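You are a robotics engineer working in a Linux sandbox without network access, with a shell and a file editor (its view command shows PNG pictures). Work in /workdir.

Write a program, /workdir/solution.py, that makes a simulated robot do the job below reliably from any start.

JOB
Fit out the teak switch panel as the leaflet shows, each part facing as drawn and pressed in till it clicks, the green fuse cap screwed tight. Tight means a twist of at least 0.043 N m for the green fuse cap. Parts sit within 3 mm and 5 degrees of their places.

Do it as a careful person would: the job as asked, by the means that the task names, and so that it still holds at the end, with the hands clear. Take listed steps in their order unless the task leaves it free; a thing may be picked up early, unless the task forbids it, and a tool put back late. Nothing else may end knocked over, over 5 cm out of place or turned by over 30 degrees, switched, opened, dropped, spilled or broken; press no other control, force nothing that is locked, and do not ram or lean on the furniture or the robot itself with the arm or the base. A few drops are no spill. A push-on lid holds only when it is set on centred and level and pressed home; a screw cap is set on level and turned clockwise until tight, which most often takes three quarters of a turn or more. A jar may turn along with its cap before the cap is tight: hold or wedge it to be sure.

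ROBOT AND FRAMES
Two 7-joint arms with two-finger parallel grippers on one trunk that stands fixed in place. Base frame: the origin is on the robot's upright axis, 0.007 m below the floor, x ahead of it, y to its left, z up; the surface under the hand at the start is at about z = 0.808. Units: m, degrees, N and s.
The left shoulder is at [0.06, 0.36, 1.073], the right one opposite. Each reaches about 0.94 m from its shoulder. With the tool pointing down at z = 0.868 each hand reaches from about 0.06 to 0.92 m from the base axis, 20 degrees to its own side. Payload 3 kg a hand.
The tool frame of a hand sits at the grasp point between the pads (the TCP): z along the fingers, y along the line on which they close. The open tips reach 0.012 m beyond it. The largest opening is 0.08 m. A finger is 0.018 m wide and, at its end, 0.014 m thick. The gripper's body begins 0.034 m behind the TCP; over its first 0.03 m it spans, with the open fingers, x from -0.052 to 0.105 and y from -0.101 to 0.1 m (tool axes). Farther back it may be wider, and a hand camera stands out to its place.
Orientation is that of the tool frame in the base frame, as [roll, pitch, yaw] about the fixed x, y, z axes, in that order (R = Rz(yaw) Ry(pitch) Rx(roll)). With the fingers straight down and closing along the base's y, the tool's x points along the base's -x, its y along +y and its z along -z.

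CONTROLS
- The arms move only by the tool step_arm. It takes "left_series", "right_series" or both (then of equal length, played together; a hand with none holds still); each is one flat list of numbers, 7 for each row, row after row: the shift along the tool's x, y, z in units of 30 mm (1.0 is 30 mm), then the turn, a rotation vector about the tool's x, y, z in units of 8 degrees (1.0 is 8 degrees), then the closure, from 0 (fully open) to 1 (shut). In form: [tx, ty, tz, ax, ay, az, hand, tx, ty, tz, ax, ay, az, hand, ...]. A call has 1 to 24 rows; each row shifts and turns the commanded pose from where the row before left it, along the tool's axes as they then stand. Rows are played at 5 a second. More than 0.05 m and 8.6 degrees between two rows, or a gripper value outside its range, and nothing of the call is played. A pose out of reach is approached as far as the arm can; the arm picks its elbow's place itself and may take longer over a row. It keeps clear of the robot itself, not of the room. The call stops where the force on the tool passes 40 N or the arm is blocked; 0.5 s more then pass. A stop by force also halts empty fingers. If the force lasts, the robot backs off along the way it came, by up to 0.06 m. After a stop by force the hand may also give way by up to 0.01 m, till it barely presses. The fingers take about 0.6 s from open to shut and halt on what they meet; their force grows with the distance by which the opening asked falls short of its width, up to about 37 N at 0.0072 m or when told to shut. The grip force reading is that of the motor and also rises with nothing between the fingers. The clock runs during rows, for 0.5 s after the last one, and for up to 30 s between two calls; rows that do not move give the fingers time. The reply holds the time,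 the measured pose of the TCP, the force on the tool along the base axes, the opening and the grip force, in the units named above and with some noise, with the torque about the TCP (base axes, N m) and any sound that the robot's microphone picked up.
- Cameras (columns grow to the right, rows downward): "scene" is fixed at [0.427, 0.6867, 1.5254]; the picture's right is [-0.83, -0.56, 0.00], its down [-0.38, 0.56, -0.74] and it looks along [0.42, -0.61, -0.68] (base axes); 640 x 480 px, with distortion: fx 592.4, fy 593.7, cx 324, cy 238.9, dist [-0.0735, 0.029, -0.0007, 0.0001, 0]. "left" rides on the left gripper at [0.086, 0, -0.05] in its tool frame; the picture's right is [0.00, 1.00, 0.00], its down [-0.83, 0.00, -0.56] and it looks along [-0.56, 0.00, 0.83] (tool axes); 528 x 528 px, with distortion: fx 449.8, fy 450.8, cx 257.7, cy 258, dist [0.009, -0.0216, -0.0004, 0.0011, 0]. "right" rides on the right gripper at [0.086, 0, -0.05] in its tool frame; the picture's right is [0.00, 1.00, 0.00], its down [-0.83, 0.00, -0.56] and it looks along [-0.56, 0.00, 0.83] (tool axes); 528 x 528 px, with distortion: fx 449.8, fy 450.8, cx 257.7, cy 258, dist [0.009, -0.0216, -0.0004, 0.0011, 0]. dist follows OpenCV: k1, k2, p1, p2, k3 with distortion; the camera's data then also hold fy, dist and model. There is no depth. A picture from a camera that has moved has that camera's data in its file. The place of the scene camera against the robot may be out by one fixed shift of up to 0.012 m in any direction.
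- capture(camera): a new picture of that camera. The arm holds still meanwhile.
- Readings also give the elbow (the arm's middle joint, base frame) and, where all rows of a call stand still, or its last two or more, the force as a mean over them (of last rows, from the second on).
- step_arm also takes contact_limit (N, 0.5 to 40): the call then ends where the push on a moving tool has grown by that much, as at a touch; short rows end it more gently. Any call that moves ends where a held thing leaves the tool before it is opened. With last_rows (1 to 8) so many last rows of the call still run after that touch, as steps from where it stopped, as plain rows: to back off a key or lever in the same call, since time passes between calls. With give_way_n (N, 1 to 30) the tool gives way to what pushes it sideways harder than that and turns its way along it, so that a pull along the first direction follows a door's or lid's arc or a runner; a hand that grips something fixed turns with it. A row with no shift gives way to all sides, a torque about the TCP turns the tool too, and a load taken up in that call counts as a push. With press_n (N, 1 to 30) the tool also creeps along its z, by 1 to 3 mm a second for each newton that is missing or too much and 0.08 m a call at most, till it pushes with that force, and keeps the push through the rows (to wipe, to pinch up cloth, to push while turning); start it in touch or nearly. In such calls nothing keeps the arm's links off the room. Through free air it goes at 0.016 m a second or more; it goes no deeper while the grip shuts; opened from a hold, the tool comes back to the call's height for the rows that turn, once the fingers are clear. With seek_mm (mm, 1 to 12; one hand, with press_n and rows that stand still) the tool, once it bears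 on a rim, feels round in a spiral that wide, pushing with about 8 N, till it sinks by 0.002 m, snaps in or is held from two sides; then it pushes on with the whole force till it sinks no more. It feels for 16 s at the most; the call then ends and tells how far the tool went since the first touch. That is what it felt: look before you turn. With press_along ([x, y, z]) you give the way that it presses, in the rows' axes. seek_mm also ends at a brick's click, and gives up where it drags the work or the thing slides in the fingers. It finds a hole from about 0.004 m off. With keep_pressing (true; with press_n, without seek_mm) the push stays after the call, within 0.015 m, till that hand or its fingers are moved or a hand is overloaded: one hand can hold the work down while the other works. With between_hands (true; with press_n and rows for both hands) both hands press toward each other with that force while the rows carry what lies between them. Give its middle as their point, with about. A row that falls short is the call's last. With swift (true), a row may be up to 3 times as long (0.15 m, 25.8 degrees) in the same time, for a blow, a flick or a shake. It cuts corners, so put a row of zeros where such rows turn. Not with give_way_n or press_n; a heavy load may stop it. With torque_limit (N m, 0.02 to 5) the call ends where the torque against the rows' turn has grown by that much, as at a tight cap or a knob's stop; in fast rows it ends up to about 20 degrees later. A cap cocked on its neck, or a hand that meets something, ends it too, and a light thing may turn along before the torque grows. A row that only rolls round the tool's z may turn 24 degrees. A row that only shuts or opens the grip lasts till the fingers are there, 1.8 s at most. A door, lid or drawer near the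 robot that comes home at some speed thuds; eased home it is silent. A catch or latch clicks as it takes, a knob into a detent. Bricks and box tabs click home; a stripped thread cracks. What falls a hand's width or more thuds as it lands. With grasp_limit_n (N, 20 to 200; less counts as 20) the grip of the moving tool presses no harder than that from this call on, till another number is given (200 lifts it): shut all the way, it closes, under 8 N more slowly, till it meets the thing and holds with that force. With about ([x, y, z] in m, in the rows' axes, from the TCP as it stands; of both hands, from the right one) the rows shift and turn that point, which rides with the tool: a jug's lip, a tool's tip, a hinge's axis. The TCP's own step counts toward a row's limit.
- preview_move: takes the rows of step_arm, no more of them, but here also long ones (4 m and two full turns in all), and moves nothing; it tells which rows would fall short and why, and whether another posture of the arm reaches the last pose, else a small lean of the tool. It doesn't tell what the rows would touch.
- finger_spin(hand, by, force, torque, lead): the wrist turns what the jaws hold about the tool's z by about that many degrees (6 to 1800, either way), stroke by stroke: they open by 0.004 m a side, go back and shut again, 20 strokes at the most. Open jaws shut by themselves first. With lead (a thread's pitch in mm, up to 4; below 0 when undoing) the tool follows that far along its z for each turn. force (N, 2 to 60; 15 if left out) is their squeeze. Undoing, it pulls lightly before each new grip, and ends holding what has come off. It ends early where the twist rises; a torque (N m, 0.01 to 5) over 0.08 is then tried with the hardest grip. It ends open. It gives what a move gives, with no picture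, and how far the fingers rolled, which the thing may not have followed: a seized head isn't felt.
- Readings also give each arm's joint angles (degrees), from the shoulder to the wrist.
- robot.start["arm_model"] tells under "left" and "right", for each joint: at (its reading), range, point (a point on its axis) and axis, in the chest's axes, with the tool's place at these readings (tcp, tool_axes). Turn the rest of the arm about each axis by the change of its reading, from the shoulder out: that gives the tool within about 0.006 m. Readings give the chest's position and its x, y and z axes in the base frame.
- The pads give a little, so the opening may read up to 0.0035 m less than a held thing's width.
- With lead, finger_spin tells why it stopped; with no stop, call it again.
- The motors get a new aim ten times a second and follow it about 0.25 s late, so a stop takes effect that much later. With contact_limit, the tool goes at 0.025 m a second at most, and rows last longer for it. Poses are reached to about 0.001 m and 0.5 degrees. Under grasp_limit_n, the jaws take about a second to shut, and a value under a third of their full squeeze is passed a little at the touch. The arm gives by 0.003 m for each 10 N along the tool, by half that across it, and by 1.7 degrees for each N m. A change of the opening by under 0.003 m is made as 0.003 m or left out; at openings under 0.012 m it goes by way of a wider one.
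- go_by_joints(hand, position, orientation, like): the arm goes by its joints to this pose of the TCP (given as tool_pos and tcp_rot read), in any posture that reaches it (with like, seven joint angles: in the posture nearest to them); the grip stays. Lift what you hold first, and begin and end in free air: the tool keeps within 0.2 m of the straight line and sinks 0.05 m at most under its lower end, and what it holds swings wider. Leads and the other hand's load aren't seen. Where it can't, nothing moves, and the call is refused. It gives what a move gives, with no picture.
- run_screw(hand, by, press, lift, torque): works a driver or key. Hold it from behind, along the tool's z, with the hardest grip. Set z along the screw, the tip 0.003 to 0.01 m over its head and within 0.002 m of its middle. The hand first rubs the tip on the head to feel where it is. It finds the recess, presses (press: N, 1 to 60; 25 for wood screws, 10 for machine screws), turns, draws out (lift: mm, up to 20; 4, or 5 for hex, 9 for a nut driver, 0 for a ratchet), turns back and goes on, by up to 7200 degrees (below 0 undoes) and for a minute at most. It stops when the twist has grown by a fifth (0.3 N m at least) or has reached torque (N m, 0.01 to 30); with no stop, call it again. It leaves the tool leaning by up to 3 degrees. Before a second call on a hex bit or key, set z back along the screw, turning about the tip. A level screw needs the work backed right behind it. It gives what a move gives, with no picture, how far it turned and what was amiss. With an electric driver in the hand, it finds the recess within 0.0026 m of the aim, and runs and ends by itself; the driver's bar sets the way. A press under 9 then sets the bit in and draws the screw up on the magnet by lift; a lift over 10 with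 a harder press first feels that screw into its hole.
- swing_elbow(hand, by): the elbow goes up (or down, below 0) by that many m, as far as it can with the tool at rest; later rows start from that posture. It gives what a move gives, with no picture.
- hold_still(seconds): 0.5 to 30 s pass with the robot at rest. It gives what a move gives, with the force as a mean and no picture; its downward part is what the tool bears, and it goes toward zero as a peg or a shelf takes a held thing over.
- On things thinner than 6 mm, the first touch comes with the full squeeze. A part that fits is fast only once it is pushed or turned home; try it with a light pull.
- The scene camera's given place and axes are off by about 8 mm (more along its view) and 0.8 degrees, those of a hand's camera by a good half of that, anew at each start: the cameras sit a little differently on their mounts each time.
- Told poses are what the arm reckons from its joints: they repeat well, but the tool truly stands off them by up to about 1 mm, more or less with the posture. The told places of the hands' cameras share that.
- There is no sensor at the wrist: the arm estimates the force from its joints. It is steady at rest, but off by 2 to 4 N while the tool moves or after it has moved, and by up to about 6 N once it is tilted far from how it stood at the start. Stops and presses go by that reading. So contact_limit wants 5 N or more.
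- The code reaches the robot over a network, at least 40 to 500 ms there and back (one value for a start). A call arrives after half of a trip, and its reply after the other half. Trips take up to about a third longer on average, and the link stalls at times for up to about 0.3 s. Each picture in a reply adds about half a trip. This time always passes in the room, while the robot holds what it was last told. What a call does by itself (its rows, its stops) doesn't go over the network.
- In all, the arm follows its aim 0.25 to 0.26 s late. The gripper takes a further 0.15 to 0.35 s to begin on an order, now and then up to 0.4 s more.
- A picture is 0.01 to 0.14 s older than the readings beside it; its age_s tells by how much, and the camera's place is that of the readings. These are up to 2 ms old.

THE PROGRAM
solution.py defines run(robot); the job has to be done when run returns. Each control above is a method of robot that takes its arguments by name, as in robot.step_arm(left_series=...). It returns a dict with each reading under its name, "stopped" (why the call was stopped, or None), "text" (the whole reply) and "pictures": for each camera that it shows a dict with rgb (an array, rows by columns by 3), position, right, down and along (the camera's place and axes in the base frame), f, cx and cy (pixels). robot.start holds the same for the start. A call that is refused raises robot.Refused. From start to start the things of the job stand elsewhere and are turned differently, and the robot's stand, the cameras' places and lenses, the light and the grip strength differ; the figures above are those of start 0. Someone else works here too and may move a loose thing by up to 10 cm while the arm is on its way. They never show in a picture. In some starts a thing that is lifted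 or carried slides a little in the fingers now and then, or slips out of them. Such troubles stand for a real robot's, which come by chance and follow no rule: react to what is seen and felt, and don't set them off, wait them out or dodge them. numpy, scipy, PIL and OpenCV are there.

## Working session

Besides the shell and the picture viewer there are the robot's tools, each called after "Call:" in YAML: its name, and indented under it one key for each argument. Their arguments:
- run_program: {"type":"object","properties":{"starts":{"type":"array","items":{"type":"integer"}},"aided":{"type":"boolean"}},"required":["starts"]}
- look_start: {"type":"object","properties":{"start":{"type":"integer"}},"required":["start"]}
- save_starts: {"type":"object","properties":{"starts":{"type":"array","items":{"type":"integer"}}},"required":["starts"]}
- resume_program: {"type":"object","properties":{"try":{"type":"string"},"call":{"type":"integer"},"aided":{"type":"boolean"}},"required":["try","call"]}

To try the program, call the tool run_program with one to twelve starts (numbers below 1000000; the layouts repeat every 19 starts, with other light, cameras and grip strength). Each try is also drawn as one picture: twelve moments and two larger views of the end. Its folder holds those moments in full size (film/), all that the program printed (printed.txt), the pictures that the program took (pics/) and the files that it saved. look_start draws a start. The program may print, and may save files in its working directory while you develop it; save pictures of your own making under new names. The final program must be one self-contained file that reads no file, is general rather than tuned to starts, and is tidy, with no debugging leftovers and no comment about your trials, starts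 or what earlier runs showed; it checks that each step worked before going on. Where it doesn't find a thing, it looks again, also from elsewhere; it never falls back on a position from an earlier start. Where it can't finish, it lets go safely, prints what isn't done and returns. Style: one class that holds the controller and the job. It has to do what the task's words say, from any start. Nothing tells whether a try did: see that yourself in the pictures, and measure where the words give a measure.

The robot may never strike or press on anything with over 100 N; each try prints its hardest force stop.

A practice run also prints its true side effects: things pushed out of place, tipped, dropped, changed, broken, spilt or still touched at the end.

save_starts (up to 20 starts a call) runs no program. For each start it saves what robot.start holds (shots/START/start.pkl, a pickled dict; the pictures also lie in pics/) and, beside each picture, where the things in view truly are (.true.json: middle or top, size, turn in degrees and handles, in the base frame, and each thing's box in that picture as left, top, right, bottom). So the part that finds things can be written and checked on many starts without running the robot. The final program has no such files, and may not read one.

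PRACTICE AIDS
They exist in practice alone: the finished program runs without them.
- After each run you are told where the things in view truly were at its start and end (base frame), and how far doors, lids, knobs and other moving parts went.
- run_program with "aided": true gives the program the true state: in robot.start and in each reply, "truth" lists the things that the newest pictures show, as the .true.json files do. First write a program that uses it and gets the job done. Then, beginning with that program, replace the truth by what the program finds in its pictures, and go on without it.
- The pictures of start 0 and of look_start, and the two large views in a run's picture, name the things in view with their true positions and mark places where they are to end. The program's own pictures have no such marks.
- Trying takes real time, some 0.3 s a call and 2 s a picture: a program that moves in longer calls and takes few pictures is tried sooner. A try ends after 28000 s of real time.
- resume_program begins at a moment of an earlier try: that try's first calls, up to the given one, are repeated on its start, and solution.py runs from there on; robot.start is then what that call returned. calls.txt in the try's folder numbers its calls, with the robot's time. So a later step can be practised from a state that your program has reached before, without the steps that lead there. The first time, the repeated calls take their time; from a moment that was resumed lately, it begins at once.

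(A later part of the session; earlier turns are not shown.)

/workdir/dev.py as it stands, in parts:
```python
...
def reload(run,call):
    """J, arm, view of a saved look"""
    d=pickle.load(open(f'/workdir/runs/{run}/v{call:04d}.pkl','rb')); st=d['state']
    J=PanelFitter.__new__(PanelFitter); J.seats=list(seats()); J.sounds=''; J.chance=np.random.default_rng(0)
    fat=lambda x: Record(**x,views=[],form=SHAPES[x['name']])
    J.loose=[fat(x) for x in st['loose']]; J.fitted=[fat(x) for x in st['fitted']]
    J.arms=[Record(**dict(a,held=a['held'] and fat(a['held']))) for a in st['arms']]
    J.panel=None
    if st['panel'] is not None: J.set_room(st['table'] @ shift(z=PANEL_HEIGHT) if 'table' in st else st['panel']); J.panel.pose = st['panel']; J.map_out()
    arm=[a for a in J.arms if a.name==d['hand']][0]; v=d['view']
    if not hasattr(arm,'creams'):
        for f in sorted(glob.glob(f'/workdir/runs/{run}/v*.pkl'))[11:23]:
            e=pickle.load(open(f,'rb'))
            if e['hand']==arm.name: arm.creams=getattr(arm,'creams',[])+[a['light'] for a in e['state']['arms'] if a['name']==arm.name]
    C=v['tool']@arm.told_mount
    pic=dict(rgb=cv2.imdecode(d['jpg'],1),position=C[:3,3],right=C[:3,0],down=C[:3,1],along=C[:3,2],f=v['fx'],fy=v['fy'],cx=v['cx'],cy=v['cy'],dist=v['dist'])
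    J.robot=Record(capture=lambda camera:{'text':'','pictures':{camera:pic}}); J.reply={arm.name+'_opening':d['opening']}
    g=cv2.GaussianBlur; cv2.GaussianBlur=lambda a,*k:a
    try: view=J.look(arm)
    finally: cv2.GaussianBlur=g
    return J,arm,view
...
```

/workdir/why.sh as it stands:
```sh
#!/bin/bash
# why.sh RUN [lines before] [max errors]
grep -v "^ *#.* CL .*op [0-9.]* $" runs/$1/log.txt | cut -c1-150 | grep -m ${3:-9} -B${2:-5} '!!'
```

```bash
cd /workdir && awk '/== seat 12/,0' runs/021_start8/log.txt | cut -c1-190 | head -120
```

```text
== seat 12 bell push #647 cpu 139
  pick #647 left bell push [ 43.9 167.4   9.6] cost 15.6 w 36/54 40 > 40 [ -24.3 -221.7   11. ] tcp [-18.8  11.6  -4. ]
   review #653 bell push [-0.6  0.3  0.   0.2  0.4 -0.2] sup 0.73 col 0.93
   #655  l CL [773.8 280.1 815.9] F [-1.2 -2.3  1.2] op 53.9 
   SLID #658 [ 4.4  0.7  5.1  1.1  4.7 -2.1] sup 0.60 op 32.5
   hold #663 [-0.   1.1  0.2  0.7  0.4 -1.4] sup 0.71 op 32.5
   put #663 [ -75.3 -173.7   11. ] up 0.1 36
    #664  l CL [660.6 -96.3 820. ] F [-0.8 -0.7  2. ] op 32.5 
  pick #666 right bell push [ -76.2 -173.7   12.4] cost 2.4 w 45/54 29v > 55 final tcp [0.  4.9 8.9]
   review #672 bell push [-2.1  1.  -1.7  0.1 -0.  -0.1] sup 0.77 col 0.83
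   #674  r CL [686.8 -94.4 811.7] F [ 0.1 -2.2  2.8] op 50.0 
   hold #677 [ 0.5 -0.5 -1.2  0.2 -0.  -0.1] sup 0.73 op 45.1
   hold #681 [-0.  -0.2 -0.   0.  -0.   0. ] sup 0.76 op 45.1
   sight panel [0.33, -0.1, -0.04, -0.04, 0.11, 0.01] sup 0.80 n 292
   insert #681 55
    steer #687 [714.7   3.3 872.8] [0.88, -0.41, -0.01, -0.2, 0.06, 0.13]
    #688  r CL [715.1   3.4 862.3] F [ 0.2 -2.4 -0.8] op 45.1 TOUCH20
 press #691
  sight panel [0.0, -0.0, -0.52, -0.01, 0.0, 0.0] sup 0.65 n 221
  seated #694 [ 1.1 -0.5 12.2 -1.2  1.6 -0.9] sup 0.68 col 0.81
  #696  r CL [713.9   7.5 871.8] F [-1.1 -1.2  0. ] op 19.9 TOUCH14
  #699  r  [714.1   7.6 870.8] F [-2.9 -1.8 11.7] op 20.6 
  #700  r  [714.3   7.3 868.8] F [-3.5 -1.2 14.3] op 20.6 
  #701  r  [714.2   7.5 867.8] F [-4.8 -2.3 18. ] op 20.6 
  #702  r  [714.2   7.5 867.7] F [-6.2 -3.2 21.4] op 20.6 
  #703  r  [714.2   7.5 867.5] F [-8.5 -4.6 26.5] op 20.6 
  #704  r  [714.2   7.4 867.4] F [-9.3 -5.  28.3] op 20.6 
  #705  r  [714.2   7.4 867.3] F [-10.8  -5.8  31.5] op 20.6 
  #706  r  [714.2   7.4 867.3] F [-11.7  -6.3  33.5] op 20.6 
  #707  r  [714.2   7.4 866.9] F [-12.6  -6.8  35.1] op 20.6 
 !! press #708 the bell push did not click
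 survey: missing {} bell pus -39,-80,48 up1.0 r1.78 #752 cpu 158
 press #752
  sight panel [0.18, 0.54, -0.93, -0.04, -0.1, 0.1] sup 0.72 n 331
  seated #755 [-0.5  0.   4.2  0.2  1.9 -0.1] sup 0.69 col 0.83
  #757  l CL [714.    8.2 867.4] F [-1.2 -0.1  2.2] op 20.3 TOUCH12
  #759  l  [714.   8. 867.] F [-5.   2.   9.9] op 20.6 
  #760  l  [714.    7.8 866.9] F [-7.3  3.  14.6] op 20.6 
  #761  l  [714.3   7.8 866.9] F [-9.7  4.2 19.8] op 21.0 
  #762  l  [714.3   7.7 866.8] F [-11.3   5.2  23.3] op 21.0 
  #763  l  [714.3   7.6 866.8] F [-12.8   5.9  26.6] op 21.0 
  #764  l  [714.3   7.6 866.8] F [-11.6   4.9  29.3] op 21.0 
  #765  l  [714.4   7.6 866.7] F [-12.3   5.2  30.9] op 21.0 
  #766  l  [714.4   7.5 866.7] F [-13.    5.6  32.5] op 21.0 
  #767  l  [714.4   7.5 866.7] F [-14.6   6.5  35.8] op 21.0 
 !! press #768 the bell push did not click
  #808 swing_elbow r [ 43.  33. -34.  90.  20.  57.  50.] [ 37.  32. -26.  90.  15.  56.  53.] moved 0.2 
 survey: missing {}  #812 cpu 168
  pick #812 right bell push [-39.1 -80.8  48.4] cost 4.2 w 45/54 2 > 0 [ -26.3 -212.3   22. ] tcp [ 0.   0.  13.7]
   review #815 bell push [-0.1  1.  -0.6 -0.2  0.  -0.1] sup 0.61 col 0.69
   #817  r CL [715.6   8.6 856.3] F [ 0.1 -5.   1.7] op 53.9 
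   #819  r  [715.5   8.1 885.4] F [ -0.7  -2.5 -11.9] op 44.1 
   SLID #820 [-1.4 -0.1 -0.1 -0.8  7.   0.4] sup 0.45 op 44.1
   #822  r  [728.8 -64.4 883.1] F [-1.1 -3.3  2.2] op 24.5 stopped in row 10 (right hand): the held thing left the tool; the commanded pose is now the measured one
  !! carry #822 the bell push has left the fingers
  #861 swing_elbow l [ 34.  19. -35. 109.  13.  50.  56.] [ 34.  19. -35. 109.  13.  50.  56.] moved 0.2 
 survey: missing {} bell pus -23,-135,50 up1.0 r2.01 #865 cpu 185
 press #865
  sight panel [0.34, -0.3, -0.36, -0.05, -0.1, -0.18] sup 0.65 n 343
  seated #870 [-0.5  0.5  5.7 -0.6  2.3 -0.1] sup 0.70 col 0.75
  #872  r CL [734.9 -44.4 868.9] F [-1.  -2.3  0.8] op 19.9 TOUCH13
  #874  r  [734.9 -44.3 868.8] F [-4.2 -3.7  8. ] op 20.3 
  #875  r  [734.8 -44.6 867.8] F [-4.1 -4.8 13.7] op 20.6 
  #876  r  [734.8 -44.6 867.6] F [-7.1 -6.3 19.2] op 20.6 
  #877  r  [734.8 -44.6 867.5] F [-8.7 -7.2 22.6] op 20.6 
  #878  r  [734.6 -44.5 866.9] F [-10.   -7.3  26.1] op 20.6 
  #879  r  [734.7 -44.5 866.8] F [-11.6  -8.1  29.6] op 20.6 
  #880  r  [734.7 -44.5 866.8] F [-12.5  -8.5  31.4] op 20.6 
  #881  r  [734.7 -44.4 866.7] F [-13.3  -9.   33. ] op 20.6 
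  #882  r  [734.8 -44.5 866.6] F [-11.8  -7.7  34.1] op 20.6 
  #883  r  [734.8 -44.5 866.5] F [-12.8  -8.2  35.8] op 20.6 
 !! press #884 the bell push did not click
  #924 swing_elbow l [ 40.  25. -43. 102.  20.  56.  49.] [ 32.  22. -34. 103.  14.  55.  52.] moved 0.3 
 survey: missing {}  #928 cpu 195
 press #928
  sight panel [-0.0, -0.0, -0.79, -0.06, -0.12, -0.0] sup 0.63 n 327
  seated #931 [-0.1  0.2  3.6 -0.4  0.9 -0.3] sup 0.63 col 0.73
  #933  l CL [736.1 -45.6 867.5] F [ 0.5 -2.4  2.7] op 20.3 TOUCH11
  #935  l  [736.1 -45.7 867. ] F [-2.2 -0.9  9.1] op 20.3 
  #936  l  [736.1 -46.1 866.7] F [-4.5  0.4 14.4] op 20.6 
  #937  l  [736.1 -46.2 866.6] F [-6.4  1.4 19.4] op 20.6 
  #938  l  [736.2 -46.2 866.5] F [-7.7  2.1 22.7] op 20.6 
  #939  l  [736.2 -46.2 866.5] F [-6.6  1.3 24.8] op 20.6 
  #940  l  [736.2 -46.3 866.5] F [-8.1  2.  27.9] op 20.6 
  #941  l  [736.2 -46.3 866.4] F [-9.7  2.8 31. ] op 20.6 
  #942  l  [736.2 -46.4 866.4] F [-10.3   3.3  32.7] op 20.6 
  #943  l  [736.2 -46.4 866.4] F [-11.1   3.7  34.3] op 20.6 
  #944  l  [736.3 -46.5 866.4] F [-11.9   4.2  35.9] op 20.6 
 !! press #945 the bell push did not click
 survey: missing {}  #988 cpu 206
  pick #988 right bell push [ -22.1 -135.    48. ] cost 4.2 w 45/54 2 > 0 [ -50.3 -239.3   22. ] tcp [ 0.   0.  13.7]
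   review #991 bell push [ 0.   1.  -0.8  0.   0.1 -0.4] sup 0.63 col 0.68
   #993  r CL [736.3 -43.6 856.2] F [-0.3 -2.6  0.2] op 53.9 
   #995  r  [735.7 -44.9 886. ] F [ -0.9  -1.8 -12. ] op 44.1 
   !! check_hold #996 the bell push is not made out in the fingers
  #997  r  [735.6 -44.  910.1] F [  0.8  -2.1 -11.6] op 44.1 
  #998  r  [735.6 -44.2 910. ] F [  1.1  -2.4 -11.4] op 44.1 
   #1000  r  [732.  -71.6 911.3] F [ 0.7 -2.7 -0.2] op 0.0 stopped in row 7 (right hand): the held thing left the tool; the commanded pose is now the measured one
  !! set_aside #1000 the bell push has left the fingers
  #1039 swing_elbow l [ 33.  24. -35. 101.  16.  57.  59.] [ 19.  21. -18. 101.   7.  55.  64.] moved 0.7 
 survey: missing {} bell pus -29,-158,49 up1.0 r2.02 #1043 cpu 221
  pick #1043 right bell push [ -28.8 -158.5   48.6] cost 4.7 w 45/54 18 > 20 [   5.2 -261.8   22. ] tcp [-0.  -0.2 15.1]
   review #1048 bell push [-0.2  0.8 -0.7  0.4 -0.1 -0.3] sup 0.75 col 0.75
   #1050  r CL [731.3 -68.8 856.6] F [-0.4 -2.4  0.6] op 53.6 
   #1052  r  [730.9 -69.5 883.8] F [ 0.  -2.9 -8.6] op 44.1 
   SLID #1053 [-1.5  0.1 -0.1  0.4  8.9 -0.2] sup 0.58 op 44.1
   #1055  r  [ 779.7 -171.1  875.3] F [-1.4 -0.2  3.8] op 44.4 stopped in row 12 (right hand): the force on the tool passed its limit at 56 N (the readings are from after the stop); the comm
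  !! carry #1055 the right arm was stopped: stopped in row 12 (right hand): the force on the tool passed its limit at 56 N (the readings are from after the stop); the commanded pose is now t
 joints [-2.9, 0.2, -22.8, 115.0, 0.2, 64.9, -0.7] [19.2, 49.2, -3.2, 73.0, -9.6, 59.9, -72.2]
!! fill #1055 the bell push could not be fitted
  #1061  r CL [670.  191.6 837.5] F [ 0.7 -1.1 -0.1] op 44.4 
  #1062  r CL [670.1 192.  823.6] F [ 2.3 -3.7  0.1] op 44.4 TOUCH8
```

```bash
cd /workdir && awk '/== seat 1 /,/#30[0-9]/' runs/021_start3/log.txt | cut -c1-230 | head -50; ./why.sh 021_start1 7
```

```text
== seat 1 fuse holder #187 cpu 89
  pick #187 right fuse holder [  86.6 -186.1   11. ] cost 13.0 w 33/42 6 > 5 [ -82.7 -174.8   11. ] tcp [-3.5 16.  -5.5]
   review #193 fuse holder [ 0.5 -0.3 -0.7  0.6  0.2  0.2] sup 0.69 col 0.32
   #195  r CL [ 823.1 -233.3  833.3] F [ 0.8 -1.3  0.8] op 41.9 
   hold #198 [-0.3  0.6 -0.4 -0.  -0.   0.1] sup 0.58 op 32.0
   hold #202 [ 0.1  0.2  2.5  1.8  1.6 -0.3] sup 0.64 op 32.0
   put #202 [ -82.7 -174.7   11. ] up 0.1 4
    #203  r CL [ 665.9 -221.5  836.2] F [-0.4 -0.8  0.5] op 32.0 
  pick #205 left fuse holder [ -82.5 -175.7   11.2] cost 2.4 w 45/54 45v > 40 final tcp [0.  8.2 9.8]
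   review #211 fuse holder [-0.6  2.1  0.2 -0.   0.4 -0.5] sup 0.41 col -0.51
   #213  l CL [ 649.5 -222.8  827.2] F [ 0.9  0.7 -0.1] op 53.8 
   SLID #216 [ 0.9  0.3 -0.4  0.4 -7.  -0.4] sup 0.84 op 44.2
   #218  l  [ 654.  -214.5  906.5] F [0.6 0.1 0. ] op 8.9 stopped in row 5 (left hand): the held thing left the tool; the commanded pose is now the measured one
  !! carry #218 the fuse holder has left the fingers
  #219  r  [ 558.9 -600.8 1092.9] F [ 0.2 -1.9  0.1] op 42.9 heard: thud
  #226 swing_elbow l [ -19.   28.   32.  100.  -36.   29. -143.] [ -10.   26.   21.  100.  -27.   27. -148.] moved 0.3 
 survey: missing {} fuse hol 64,-26,32 up0.9 r2.17 #262 cpu 148
 !! bring #262 no fuse holder can be taken hold of
  #283 swing_elbow r [ 36.  23. -33. 101.  15.  53.  62.] [ 22.  21. -18. 101.   7.  52.  67.] moved 0.2 
 survey: missing {}  #307 cpu 183
   #169 swing_elbow r [-1. 63. 41. 72. 21. 40. 89.] [19. 55. 10. 69. 55. 50. 76.] moved 0.5 
   hold #170 [ 0.  -0.1 -0.  -0.   0.   0. ] sup 0.68 op 44.2
   sight panel [0.24, 1.15, -0.31, -0.03, 0.02, 0.03] sup 0.74 n 166
   insert #170 51
     #171  r  [748.2  75.5 889.3] F [-0.7 -5.8 11.3] op 44.2 
     #172  r  [748.9  75.6 889.4] F [-2.7 -7.1 20.1] op 44.2 
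     #173  r  [749.3  74.5 888.3] F [ -4.4 -10.7  26.3] op 44.3 
    !! steer #173 the right arm falls short of its aim 
--
  #619  r  [668.4  57.9 875.5] F [-6.6 -5.6 17.1] op 0.0 
  #620  r  [668.4  57.9 875.4] F [-6.  -4.6 20.9] op 0.0 
  #621  r  [668.6  58.2 870.3] F [-4.4 -3.7 17.6] op 0.0 heard: snap
== seat 9 switch #622 cpu 180
  pick #622 right switch [-101.9 -237.9   10. ] cost 9.1 w 45/61 43 > 40v [  29.3 -179.3   22. ] tcp [-0.  -7.1 14. ]
   review #626 switch [-0.2 -1.1 -0.3 -0.2  0.   0.4] sup 0.43 col 0.21
   #628  r CL [ 609.5 -210.2  834.9] F [-2.5  1.1  1.1] op 60.8 TOUCH7
  !! pick #629 the fingers met something over the switch
--
   hold #1085 [ 0.1  0.1 -0.1 -0.1 -0.1 -0.1] sup 0.72 op 16.6
    sight panel [-0.61, -0.0, -0.09, 0.0, 0.0, -0.06] sup 0.85 n 59
   sight fuse holder [0.05, -2.3, -0.01, 0.01, 0.0, -0.06] sup 0.70 n 30
   insert #1085 51
    steer #1091 [751.9  89.4 883.6] [-0.16, -0.06, -0.54, -0.0, -0.22, 0.28]
    #1092  l CL [752.2  89.6 877.2] F [ 0.2 -0.5  1.1] op 16.6 TOUCH13
  sight panel [0.7, -1.02, -0.33, -0.05, 0.02, 0.07] sup 0.79 n 75
  !! check_seated #1098 the fuse cap does not stand in its seat
  #1124 go_by_joints l [-24.   0.  -2. 115.   0.  65.  -1.] [-24.   0.  -2. 115.   0.  65.  -1.] moved 1.3 
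  #1171 swing_elbow l [-13.  13.  35. 111.  -8.  60. -67.] [-13.  13.  35. 111.  -8.  60. -67.] moved 0.1 
  #1175 swing_elbow l [-27. -12.  52. 142. -86.  13. -56.] [-27. -12.  52. 142. -86.  13. -56.] moved 0.1 
  #1179 swing_elbow l [-17.  30.  42.  95. -28.  57. -44.] [-10.  27.  34.  95. -22.  55. -47.] moved 0.2 
 survey: missing {} fuse cap 172,112,88 up-0.9 r1.91 #1186 cpu 313
 !! bring #1186 no fuse cap can be taken hold of
```

```bash
cd /workdir && cat t_view.py t_clear.py mont.py; grep -B22 -m1 '!!' runs/021_start1/log.txt | cut -c1-170| head -16; python t_clear.py 021_start1 170; python t_view.py 021_1:170 021_1:626 021_1:1085 021_1:1098 021_3:211 021_3:216
```

```text
"""t_view.py run:call ...  -> /tmp/a.png with everything the program believed"""
from dev import *
ims=[]
for a in sys.argv[1:]:
    run,call=a.split(':'); run=run.replace('_','_start') if 'start' not in run else run
    J,arm,v=reload(run,int(call))
    th=J.things(J.leaflet)+([(arm.held.form,v.tool@inverse(arm.held.grasp))] if arm.held else [])
    im=draw(v,[])
    for t in th: draw(v,[t],im,[o for o in th if o is not t])
    im=flip(im); cv2.putText(im,a,(3,20),0,.6,(0,255,255),2); ims.append(im)
mont(ims,'/tmp/a.png',min(4,len(ims)),.8 if len(ims)>3 else 1)
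"""t_clear.py run call: what is nearest to the hand at the planned pick"""
from dev import *
J,arm,v=reload(sys.argv[1],int(sys.argv[2])); seat=J.seats[len(J.fitted)]
plan=J.choose(seat); T=plan.pick; print(plan.cost,plan.arm.name,T[:3,3]/MM,(inverse(J.table)@T).round(3))
st=posture(arm,T[None]); print(st.leeway.T)
op=opening_for(T,apply(plan.part.pose,plan.part.form.corners))
for nm,P in (('finger',finger_points(np.array([op]))[0]),('body',BODY_POINTS),('wrist',apply(inverse(T),np.vstack([st.wrist+k*st.hinge+BALL_POINTS for k in (-.05,0,.05)])))):
    W=apply(T,P); r=[(W[:,2].min()-J.table[2,3],'table',P[W[:,2].argmin()])]
    for t in [J.panel,J.leaflet,*J.loose,*J.fitted]:
        if t is plan.part: continue
        d=np.min([depth(h,apply(inverse(t.pose),W)) for h in t.form.hulls],0); r.append((d.min(),getattr(t,'name','leaflet'),P[d.argmin()]))
    print(nm,[(round(a/MM,1),b,(c/MM).round().tolist()) for a,b,c in sorted(r,key=lambda x:x[0])[:2]])
import sys, cv2, numpy as np
def mont(files,out,cols=3,scale=1.0):
    ims=[cv2.imread(f) if isinstance(f,str) else f for f in files]
    ims=[cv2.resize(i,None,fx=scale,fy=scale,interpolation=cv2.INTER_AREA if scale<1 else cv2.INTER_CUBIC) for i in ims]
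    h=max(i.shape[0] for i in ims); w=max(i.shape[1] for i in ims)
    rows=(len(ims)+cols-1)//cols
    M=np.zeros((rows*h,cols*w,3),np.uint8)
    for k,i in enumerate(ims):
        M[k//cols*h:k//cols*h+i.shape[0],k%cols*w:k%cols*w+i.shape[1]]=i
    cv2.imwrite(out,M)
if __name__=='__main__':
    mont(sys.argv[4:],sys.argv[1],int(sys.argv[2]),float(sys.argv[3]))
  #135  l  [748.5 101.6 873.8] F [-0.1 -0.2 15.6] op 0.0 
  #136  l  [747.9 101.7 871.4] F [-3.9  1.3 17.9] op 0.0 heard: snap
== seat 1 fuse holder #137 cpu 54
  pick #137 right fuse holder [ -91.  -379.7   10.8] cost 9.6 w 38/54 5 > 5 [-85.7 192.8  11. ] tcp [ -0.  -11.1 -12.6]
   review #142 fuse holder [ 0.1 -0.4 -0.6  0.9  0.3 -0.4] sup 0.50 col 0.41
   #144  r CL [ 632.3 -349.5  819.7] F [ 0.8 -2.   2.4] op 54.0 
   hold #147 [-1.2  0.   0.3  0.5  2.3 -0.3] sup 0.66 op 37.4
   #152 swing_elbow r [  32.   74.   34.   40.  -36.   71. -127.] [  32.   74.   34.   40.  -36.   71. -127.] moved 0.0 
   hold #153 [-0.1  0.  -0.1  0.   0.1 -0. ] sup 0.56 op 37.4
   put #153 [-85.7 192.8  11. ] up 0.1 2
    #154  r CL [629.7 210.5 820.3] F [ 0.1 -1.1  1.6] op 37.4 
  pick #156 right fuse holder [-85.5 192.9  10.7] cost 2.0 w 45/54 44v > 40 final tcp [ 0.   5.5 12.1]
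   review #160 fuse holder [ 0.9  0.4  0.5 -0.   0.1 -0.5] sup 0.43 col -0.46
   #162  r CL [603.2 209.9 816.5] F [ 0.4 -1.6 -1.1] op 54.0 
   SLID #165 [ -1.    0.1   1.4  -0.2 -11.2   0.1] sup 0.86 op 44.2
   #169 swing_elbow r [-1. 63. 41. 72. 21. 40. 89.] [19. 55. 10. 69. 55. 50. 76.] moved 0.5 Traceback (most recent call last):
  File "/workdir/t_clear.py", line 4, in <module>
    plan=J.choose(seat); T=plan.pick; print(plan.cost,plan.arm.name,T[:3,3]/MM,(inverse(J.table)@T).round(3))
  File "/tmp/all.py", line 1680, in choose
    raise RuntimeError(f"no {seat.name} can be taken hold of" if parts else f"no {seat.name} is in sight")
RuntimeError: no fuse holder is in sight
```

View /tmp/a.png

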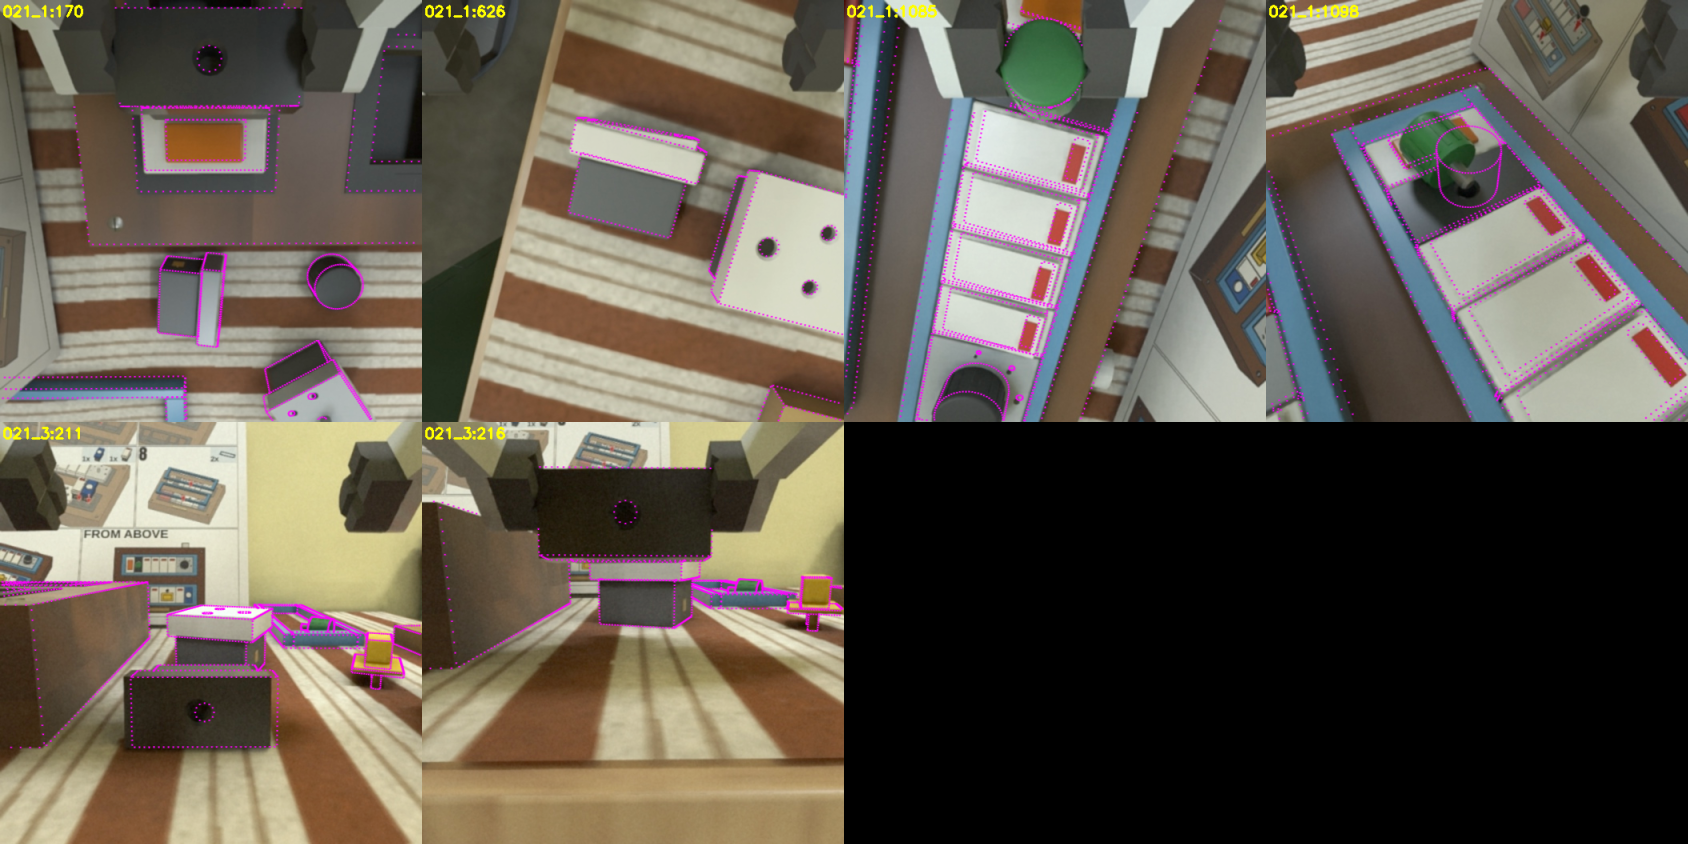

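```bash
cd /workdir && sed -i 's/J.sounds=.., J.chance/&/; s/J.chance=np.random.default_rng(0)/J.chance=np.random.default_rng(0); J.balks=0/' dev.py && python t_clear.py 021_start1 626; ./why.sh 021_start17 32 1 | cut -c1-120; grep -h SLID runs/01[5-9]*/log.txt runs/02*/log.txt | cut -c1-90
```

```text
9.148488516630593 right [ 609.292 -209.084  818.523] [[ 0.205 -0.956  0.208 -0.107]
 [-0.701 -0.292 -0.651 -0.226]
 [ 0.683 -0.013 -0.73   0.019]
 [ 0.     0.     0.     1.   ]]
[[7.947 2.113 1.86  5.089]]
finger [(np.float64(3.4), 'socket', [9.0, -37.0, 9.0]), (np.float64(4.7), 'table', [-7.0, 40.0, 12.0])]
body [(np.float64(14.2), 'fuse cap', [-19.0, -84.0, -34.0]), (np.float64(14.3), 'panel', [-32.0, -42.0, -85.0])]
wrist [(np.float64(115.3), 'panel', [30.0, 57.0, -167.0]), (np.float64(128.5), 'socket', [30.0, 57.0, -167.0])]
   review #411 main switch [-0.6 -0.1 -0.8 -0.5  0.2  0. ] sup 0.14 col -0.59
   hold #416 [-0.1 -0.  -0.  -0.  -0.  -0.1] sup 0.64 op 44.0
   hold #420 [ 0.  -0.   0.  -0.1  0.   0. ] sup 0.67 op 44.0
   sight panel [0.79, 0.19, -0.1, -0.01, 0.03, 0.07] sup 0.76 n 313
   insert #420 0
    steer #426 [675.  119.9 893.4] [-0.07, -0.13, -0.32, -0.25, 0.05, 0.12]
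 press #430
  sight panel [0.9, 0.32, -0.48, 0.03, 0.07, 0.11] sup 0.72 n 368
  seated #434 [ 0.4  0.2  1.8 -0.2  0.1 -0.2] sup 0.64 col 0.71
  #437  r  [675.6 120.8 880.6] F [-5.  -2.7 12.6] op 0.0 
  #438  r  [675.  120.7 879.9] F [-7.3 -3.4 16.8] op 0.0 heard: snap
== seat 8 blank #439 cpu 103
  pick #439 left blank [125.1 365.1  11. ] cost 3.8 w 45/54 29v > 55 final tcp [ 0.  13.8 10.9]
   review #444 blank [ 0.6  0.9 -0.   0.1 -0.1  0.3] sup 0.47 col -0.24
   hold #450 [ 0.1 -0.   0.  -0.   0.   0. ] sup 0.76 op 44.0
   hold #454 [ 1.1  0.1 -0.6 -0.2 -0.  -0.1] sup 0.72 op 44.0
   sight panel [0.0, 0.0, -0.18, -0.02, -0.01, -0.0] sup 0.68 n 226
   insert #454 55
    steer #460 [670.   72.  887.9] [0.19, -0.34, -0.13, -0.09, 0.16, -0.09]
 press #463
  sight panel [-0.38, 0.1, -0.31, -0.06, 0.08, -0.04] sup 0.77 n 544
  seated #467 [ 1.1 -1.8 14.1  1.4  2.1  0.2] sup 0.81 col 0.80
  #469  l CL [669.9  86.3 891.4] F [-1.4  0.3  0.3] op 0.0 TOUCH10
  #472  l  [671.   87.2 885.5] F [-4.2  2.8  6.7] op 0.0 
  #473  l  [671.2  87.1 884.5] F [-5.4  3.6 11.2] op 0.0 
  #474  l  [671.   87.2 883.5] F [-7.8  4.1 16.1] op 0.0 
  #475  l  [671.2  86.8 880.9] F [-6.1  4.7 16.2] op 0.0 
  #476  l  [671.   87.2 877.7] F [-5.8  4.1 16.2] op 0.0 heard: snap
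== seat 9 switch #477 cpu 106
  pick #477 left switch [ -95.5 -373.9   11.1] cost 6.0 w 45/54 45 > 45 [-63.8 321.1  11. ] tcp [-0.  -9.3  2.2]
   review #482 switch [ 0.5  0.5 -0.5  0.3  0.2  0.4] sup 0.57 col 0.24
   SLID #487 [  0.3  -0.   -0.7  -0.4 -11.    0.3] sup 0.66 op 44.4
  !! carry #487 the switch does not go to its place in this grip
 SLID #101 [ 0.1  0.2 -0.   0.1  0.4 -0.1] sup 0.66 op 44.4
 SLID #327 [-11.7  -0.1  15.6   0.1  49.    0.1] sup 0.53 op 44.5
 SLID #329 [-4.4 -0.7  3.6  0.2  0.3  0.2] sup 0.48 op 44.5
  SLID #119 [ 0.3  0.3 -0.1  0.1 10.  -0.1] sup 0.53 op 44.1
 SLID #122 [  2.2  -0.1  -1.5   0.1 -12.2  -0.1] sup 0.69 op 44.1
  SLID #136 [-0.7  0.   1.4 -0.2 -0.8 -0.2] sup 0.47 op 44.5
  SLID #111 [ 0.1 -0.   0.1  0.  -2.7  0. ] sup 2.07 op 44.2
 SLID #113 [-0.1 -0.1 -0.8 -0.1  2.1 -0.1] sup 2.08 op 44.2
 SLID #115 [-0.8  0.   0.7  0.   0.7  0. ] sup 2.14 op 44.2
  SLID #60 [-2.   0.3 -0.2 -0.3  3.  -0.1] sup 1.54 op 43.6
 SLID #62 [ 1.1 -0.   0.4  0.  -3.8 -0.1] sup 2.23 op 43.6
  SLID #184 [ 2.5  0.3 -0.2 -0.1 -7.3  0. ] sup 2.09 op 44.2
 SLID #232 [-0.3  0.1  0.8  0.1  3.  -0.2] sup 1.83 op 43.9
  SLID #379 [ 0.2  0.3  4.7 -0.  -1.4 -0.1] sup 2.27 op 43.9
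 SLID #120 [ 1.6 -0.3 -1.3  0.1 -1.1 -0.1] sup 2.02 op 44.1
 SLID #245 [ 2.6 -0.1 -1.3 -0.2 -7.8  0.2] sup 2.42 op 44.1
  SLID #259 [-1.1 -0.1  1.5 -0.6  0.  -0.4] sup 1.76 op 44.5
 SLID #419 [ 0.5  0.4 -0.3  0.1 -0.4 -0. ] sup 2.14 op 44.1
  SLID #533 [ -0.3   0.3  -0.2  -0.2 -16.    0.5] sup 2.29 op 44.1
  SLID #631 [ 1.1  0.  -0.6  0.1 -0.8 -0. ] sup 2.39 op 44.1
  SLID #96 [ 0.2  0.1 -0.8 -0.4  0.7 -0.1] sup 1.88 op 21.7
  SLID #150 [ 1.8  0.2 -0.7  0.2 -7.   0. ] sup 2.01 op 44.1
 SLID #107 [ 1.  -0.1 -0.8  0.3  0.1 -0.1] sup 2.53 op 44.1
 SLID #159 [ 1.2 -0.2 -0.9  0.2 -0.2  0. ] sup 2.29 op 44.1
  SLID #310 [ 0.8  0.2  2.9  1.4  0.3 -0.7] sup 2.35 op 43.7
 SLID #562 [ 1.   0.2 -0.7 -0.  -0.5  0. ] sup 2.39 op 44.1
  SLID #686 [  0.1   0.3  -0.1  -0.3 -16.    0.5] sup 2.22 op 44.1
  SLID #805 [ 2.   0.  -1.  -0.3 -5.3  0.2] sup 2.39 op 44.1
 SLID #827 [ 0.2 -0.  -0.3 -0.1  0.8  0.1] sup 2.28 op 44.9
  SLID #1016 [ 1.4  0.2 -1.5 -0.1 -1.1  0.1] sup 2.39 op 16.4
 SLID #1021 [-0.9 -0.   0.5  0.1 -0.1  0.1] sup 2.26 op 16.4
 SLID #1026 [-1.2 -0.   1.3 -0.1  0.5 -0.1] sup 2.18 op 16.4
  SLID #93 [-0.1 -0.1  0.1  0.1  1.7  0.1] sup 2.11 op 44.4
 SLID #184 [ 0.5 -0.1 -0.3 -0.  -0.4  0.2] sup 2.29 op 44.4
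  SLID #238 [-1.8  0.3  2.   0.5  0.8 -0.4] sup 2.30 op 44.4
 SLID #242 [ 2.9 -0.3 -1.7  0.2 -3.7 -0. ] sup 2.48 op 44.4
 SLID #261 [-0.3  0.   0.  -0.   1.2  0.1] sup 2.05 op 44.4
  SLID #471 [ 0.3 -0.  -1.4 -0.3 -0.2  0.3] sup 2.36 op 44.1
 SLID #659 [-0.4 -0.   0.1  0.3  1.6 -0.1] sup 2.34 op 44.4
  SLID #674 [ 0.4 -0.1 -0.9 -0.  -0.9  0. ] sup 2.62 op 44.1
   SLID #165 [ -1.    0.1   1.4  -0.2 -11.2   0.1] sup 0.86 op 44.2
   SLID #239 [ 0.8  0.  -0.7 -0.1 -6.   0.2] sup 0.84 op 44.1
   SLID #576 [ 1.6 -0.1  3.3 -1.1  2.4  0.1] sup 0.68 op 32.1
   SLID #975 [-2.4 -0.1  0.1 -0.2  4.8 -0. ] sup 0.74 op 25.0
   SLID #1080 [ -2.5  -0.    0.6   0.2 -11.4   0.2] sup 0.85 op 16.6
   SLID #135 [-0.2 -0.   0.7 -0.1  3.1  0. ] sup 0.58 op 44.4
   SLID #149 [-0.   0.1  0.7  1.  -5.5 -0.3] sup 0.81 op 44.8
   SLID #154 [ 0.8  0.1 -0.6  0.2  3.5  0.5] sup 0.69 op 44.8
   SLID #233 [-0.6 -0.1  1.6 -0.2 -4.2  0.1] sup 0.70 op 44.0
   SLID #288 [ 0.4  0.   5.  -0.1 -0.1 -0. ] sup 0.74 op 44.0
   SLID #487 [  0.3  -0.   -0.7  -0.4 -11.    0.3] sup 0.66 op 44.4
   SLID #216 [ 0.9  0.3 -0.4  0.4 -7.  -0.4] sup 0.84 op 44.2
   SLID #188 [ 0.5  0.   4.   0.3 -2.9 -0. ] sup 0.78 op 44.1
   SLID #658 [ 4.4  0.7  5.1  1.1  4.7 -2.1] sup 0.60 op 32.5
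   SLID #820 [-1.4 -0.1 -0.1 -0.8  7.   0.4] sup 0.45 op 44.1
   SLID #1053 [-1.5  0.1 -0.1  0.4  8.9 -0.2] sup 0.58 op 44.1
```

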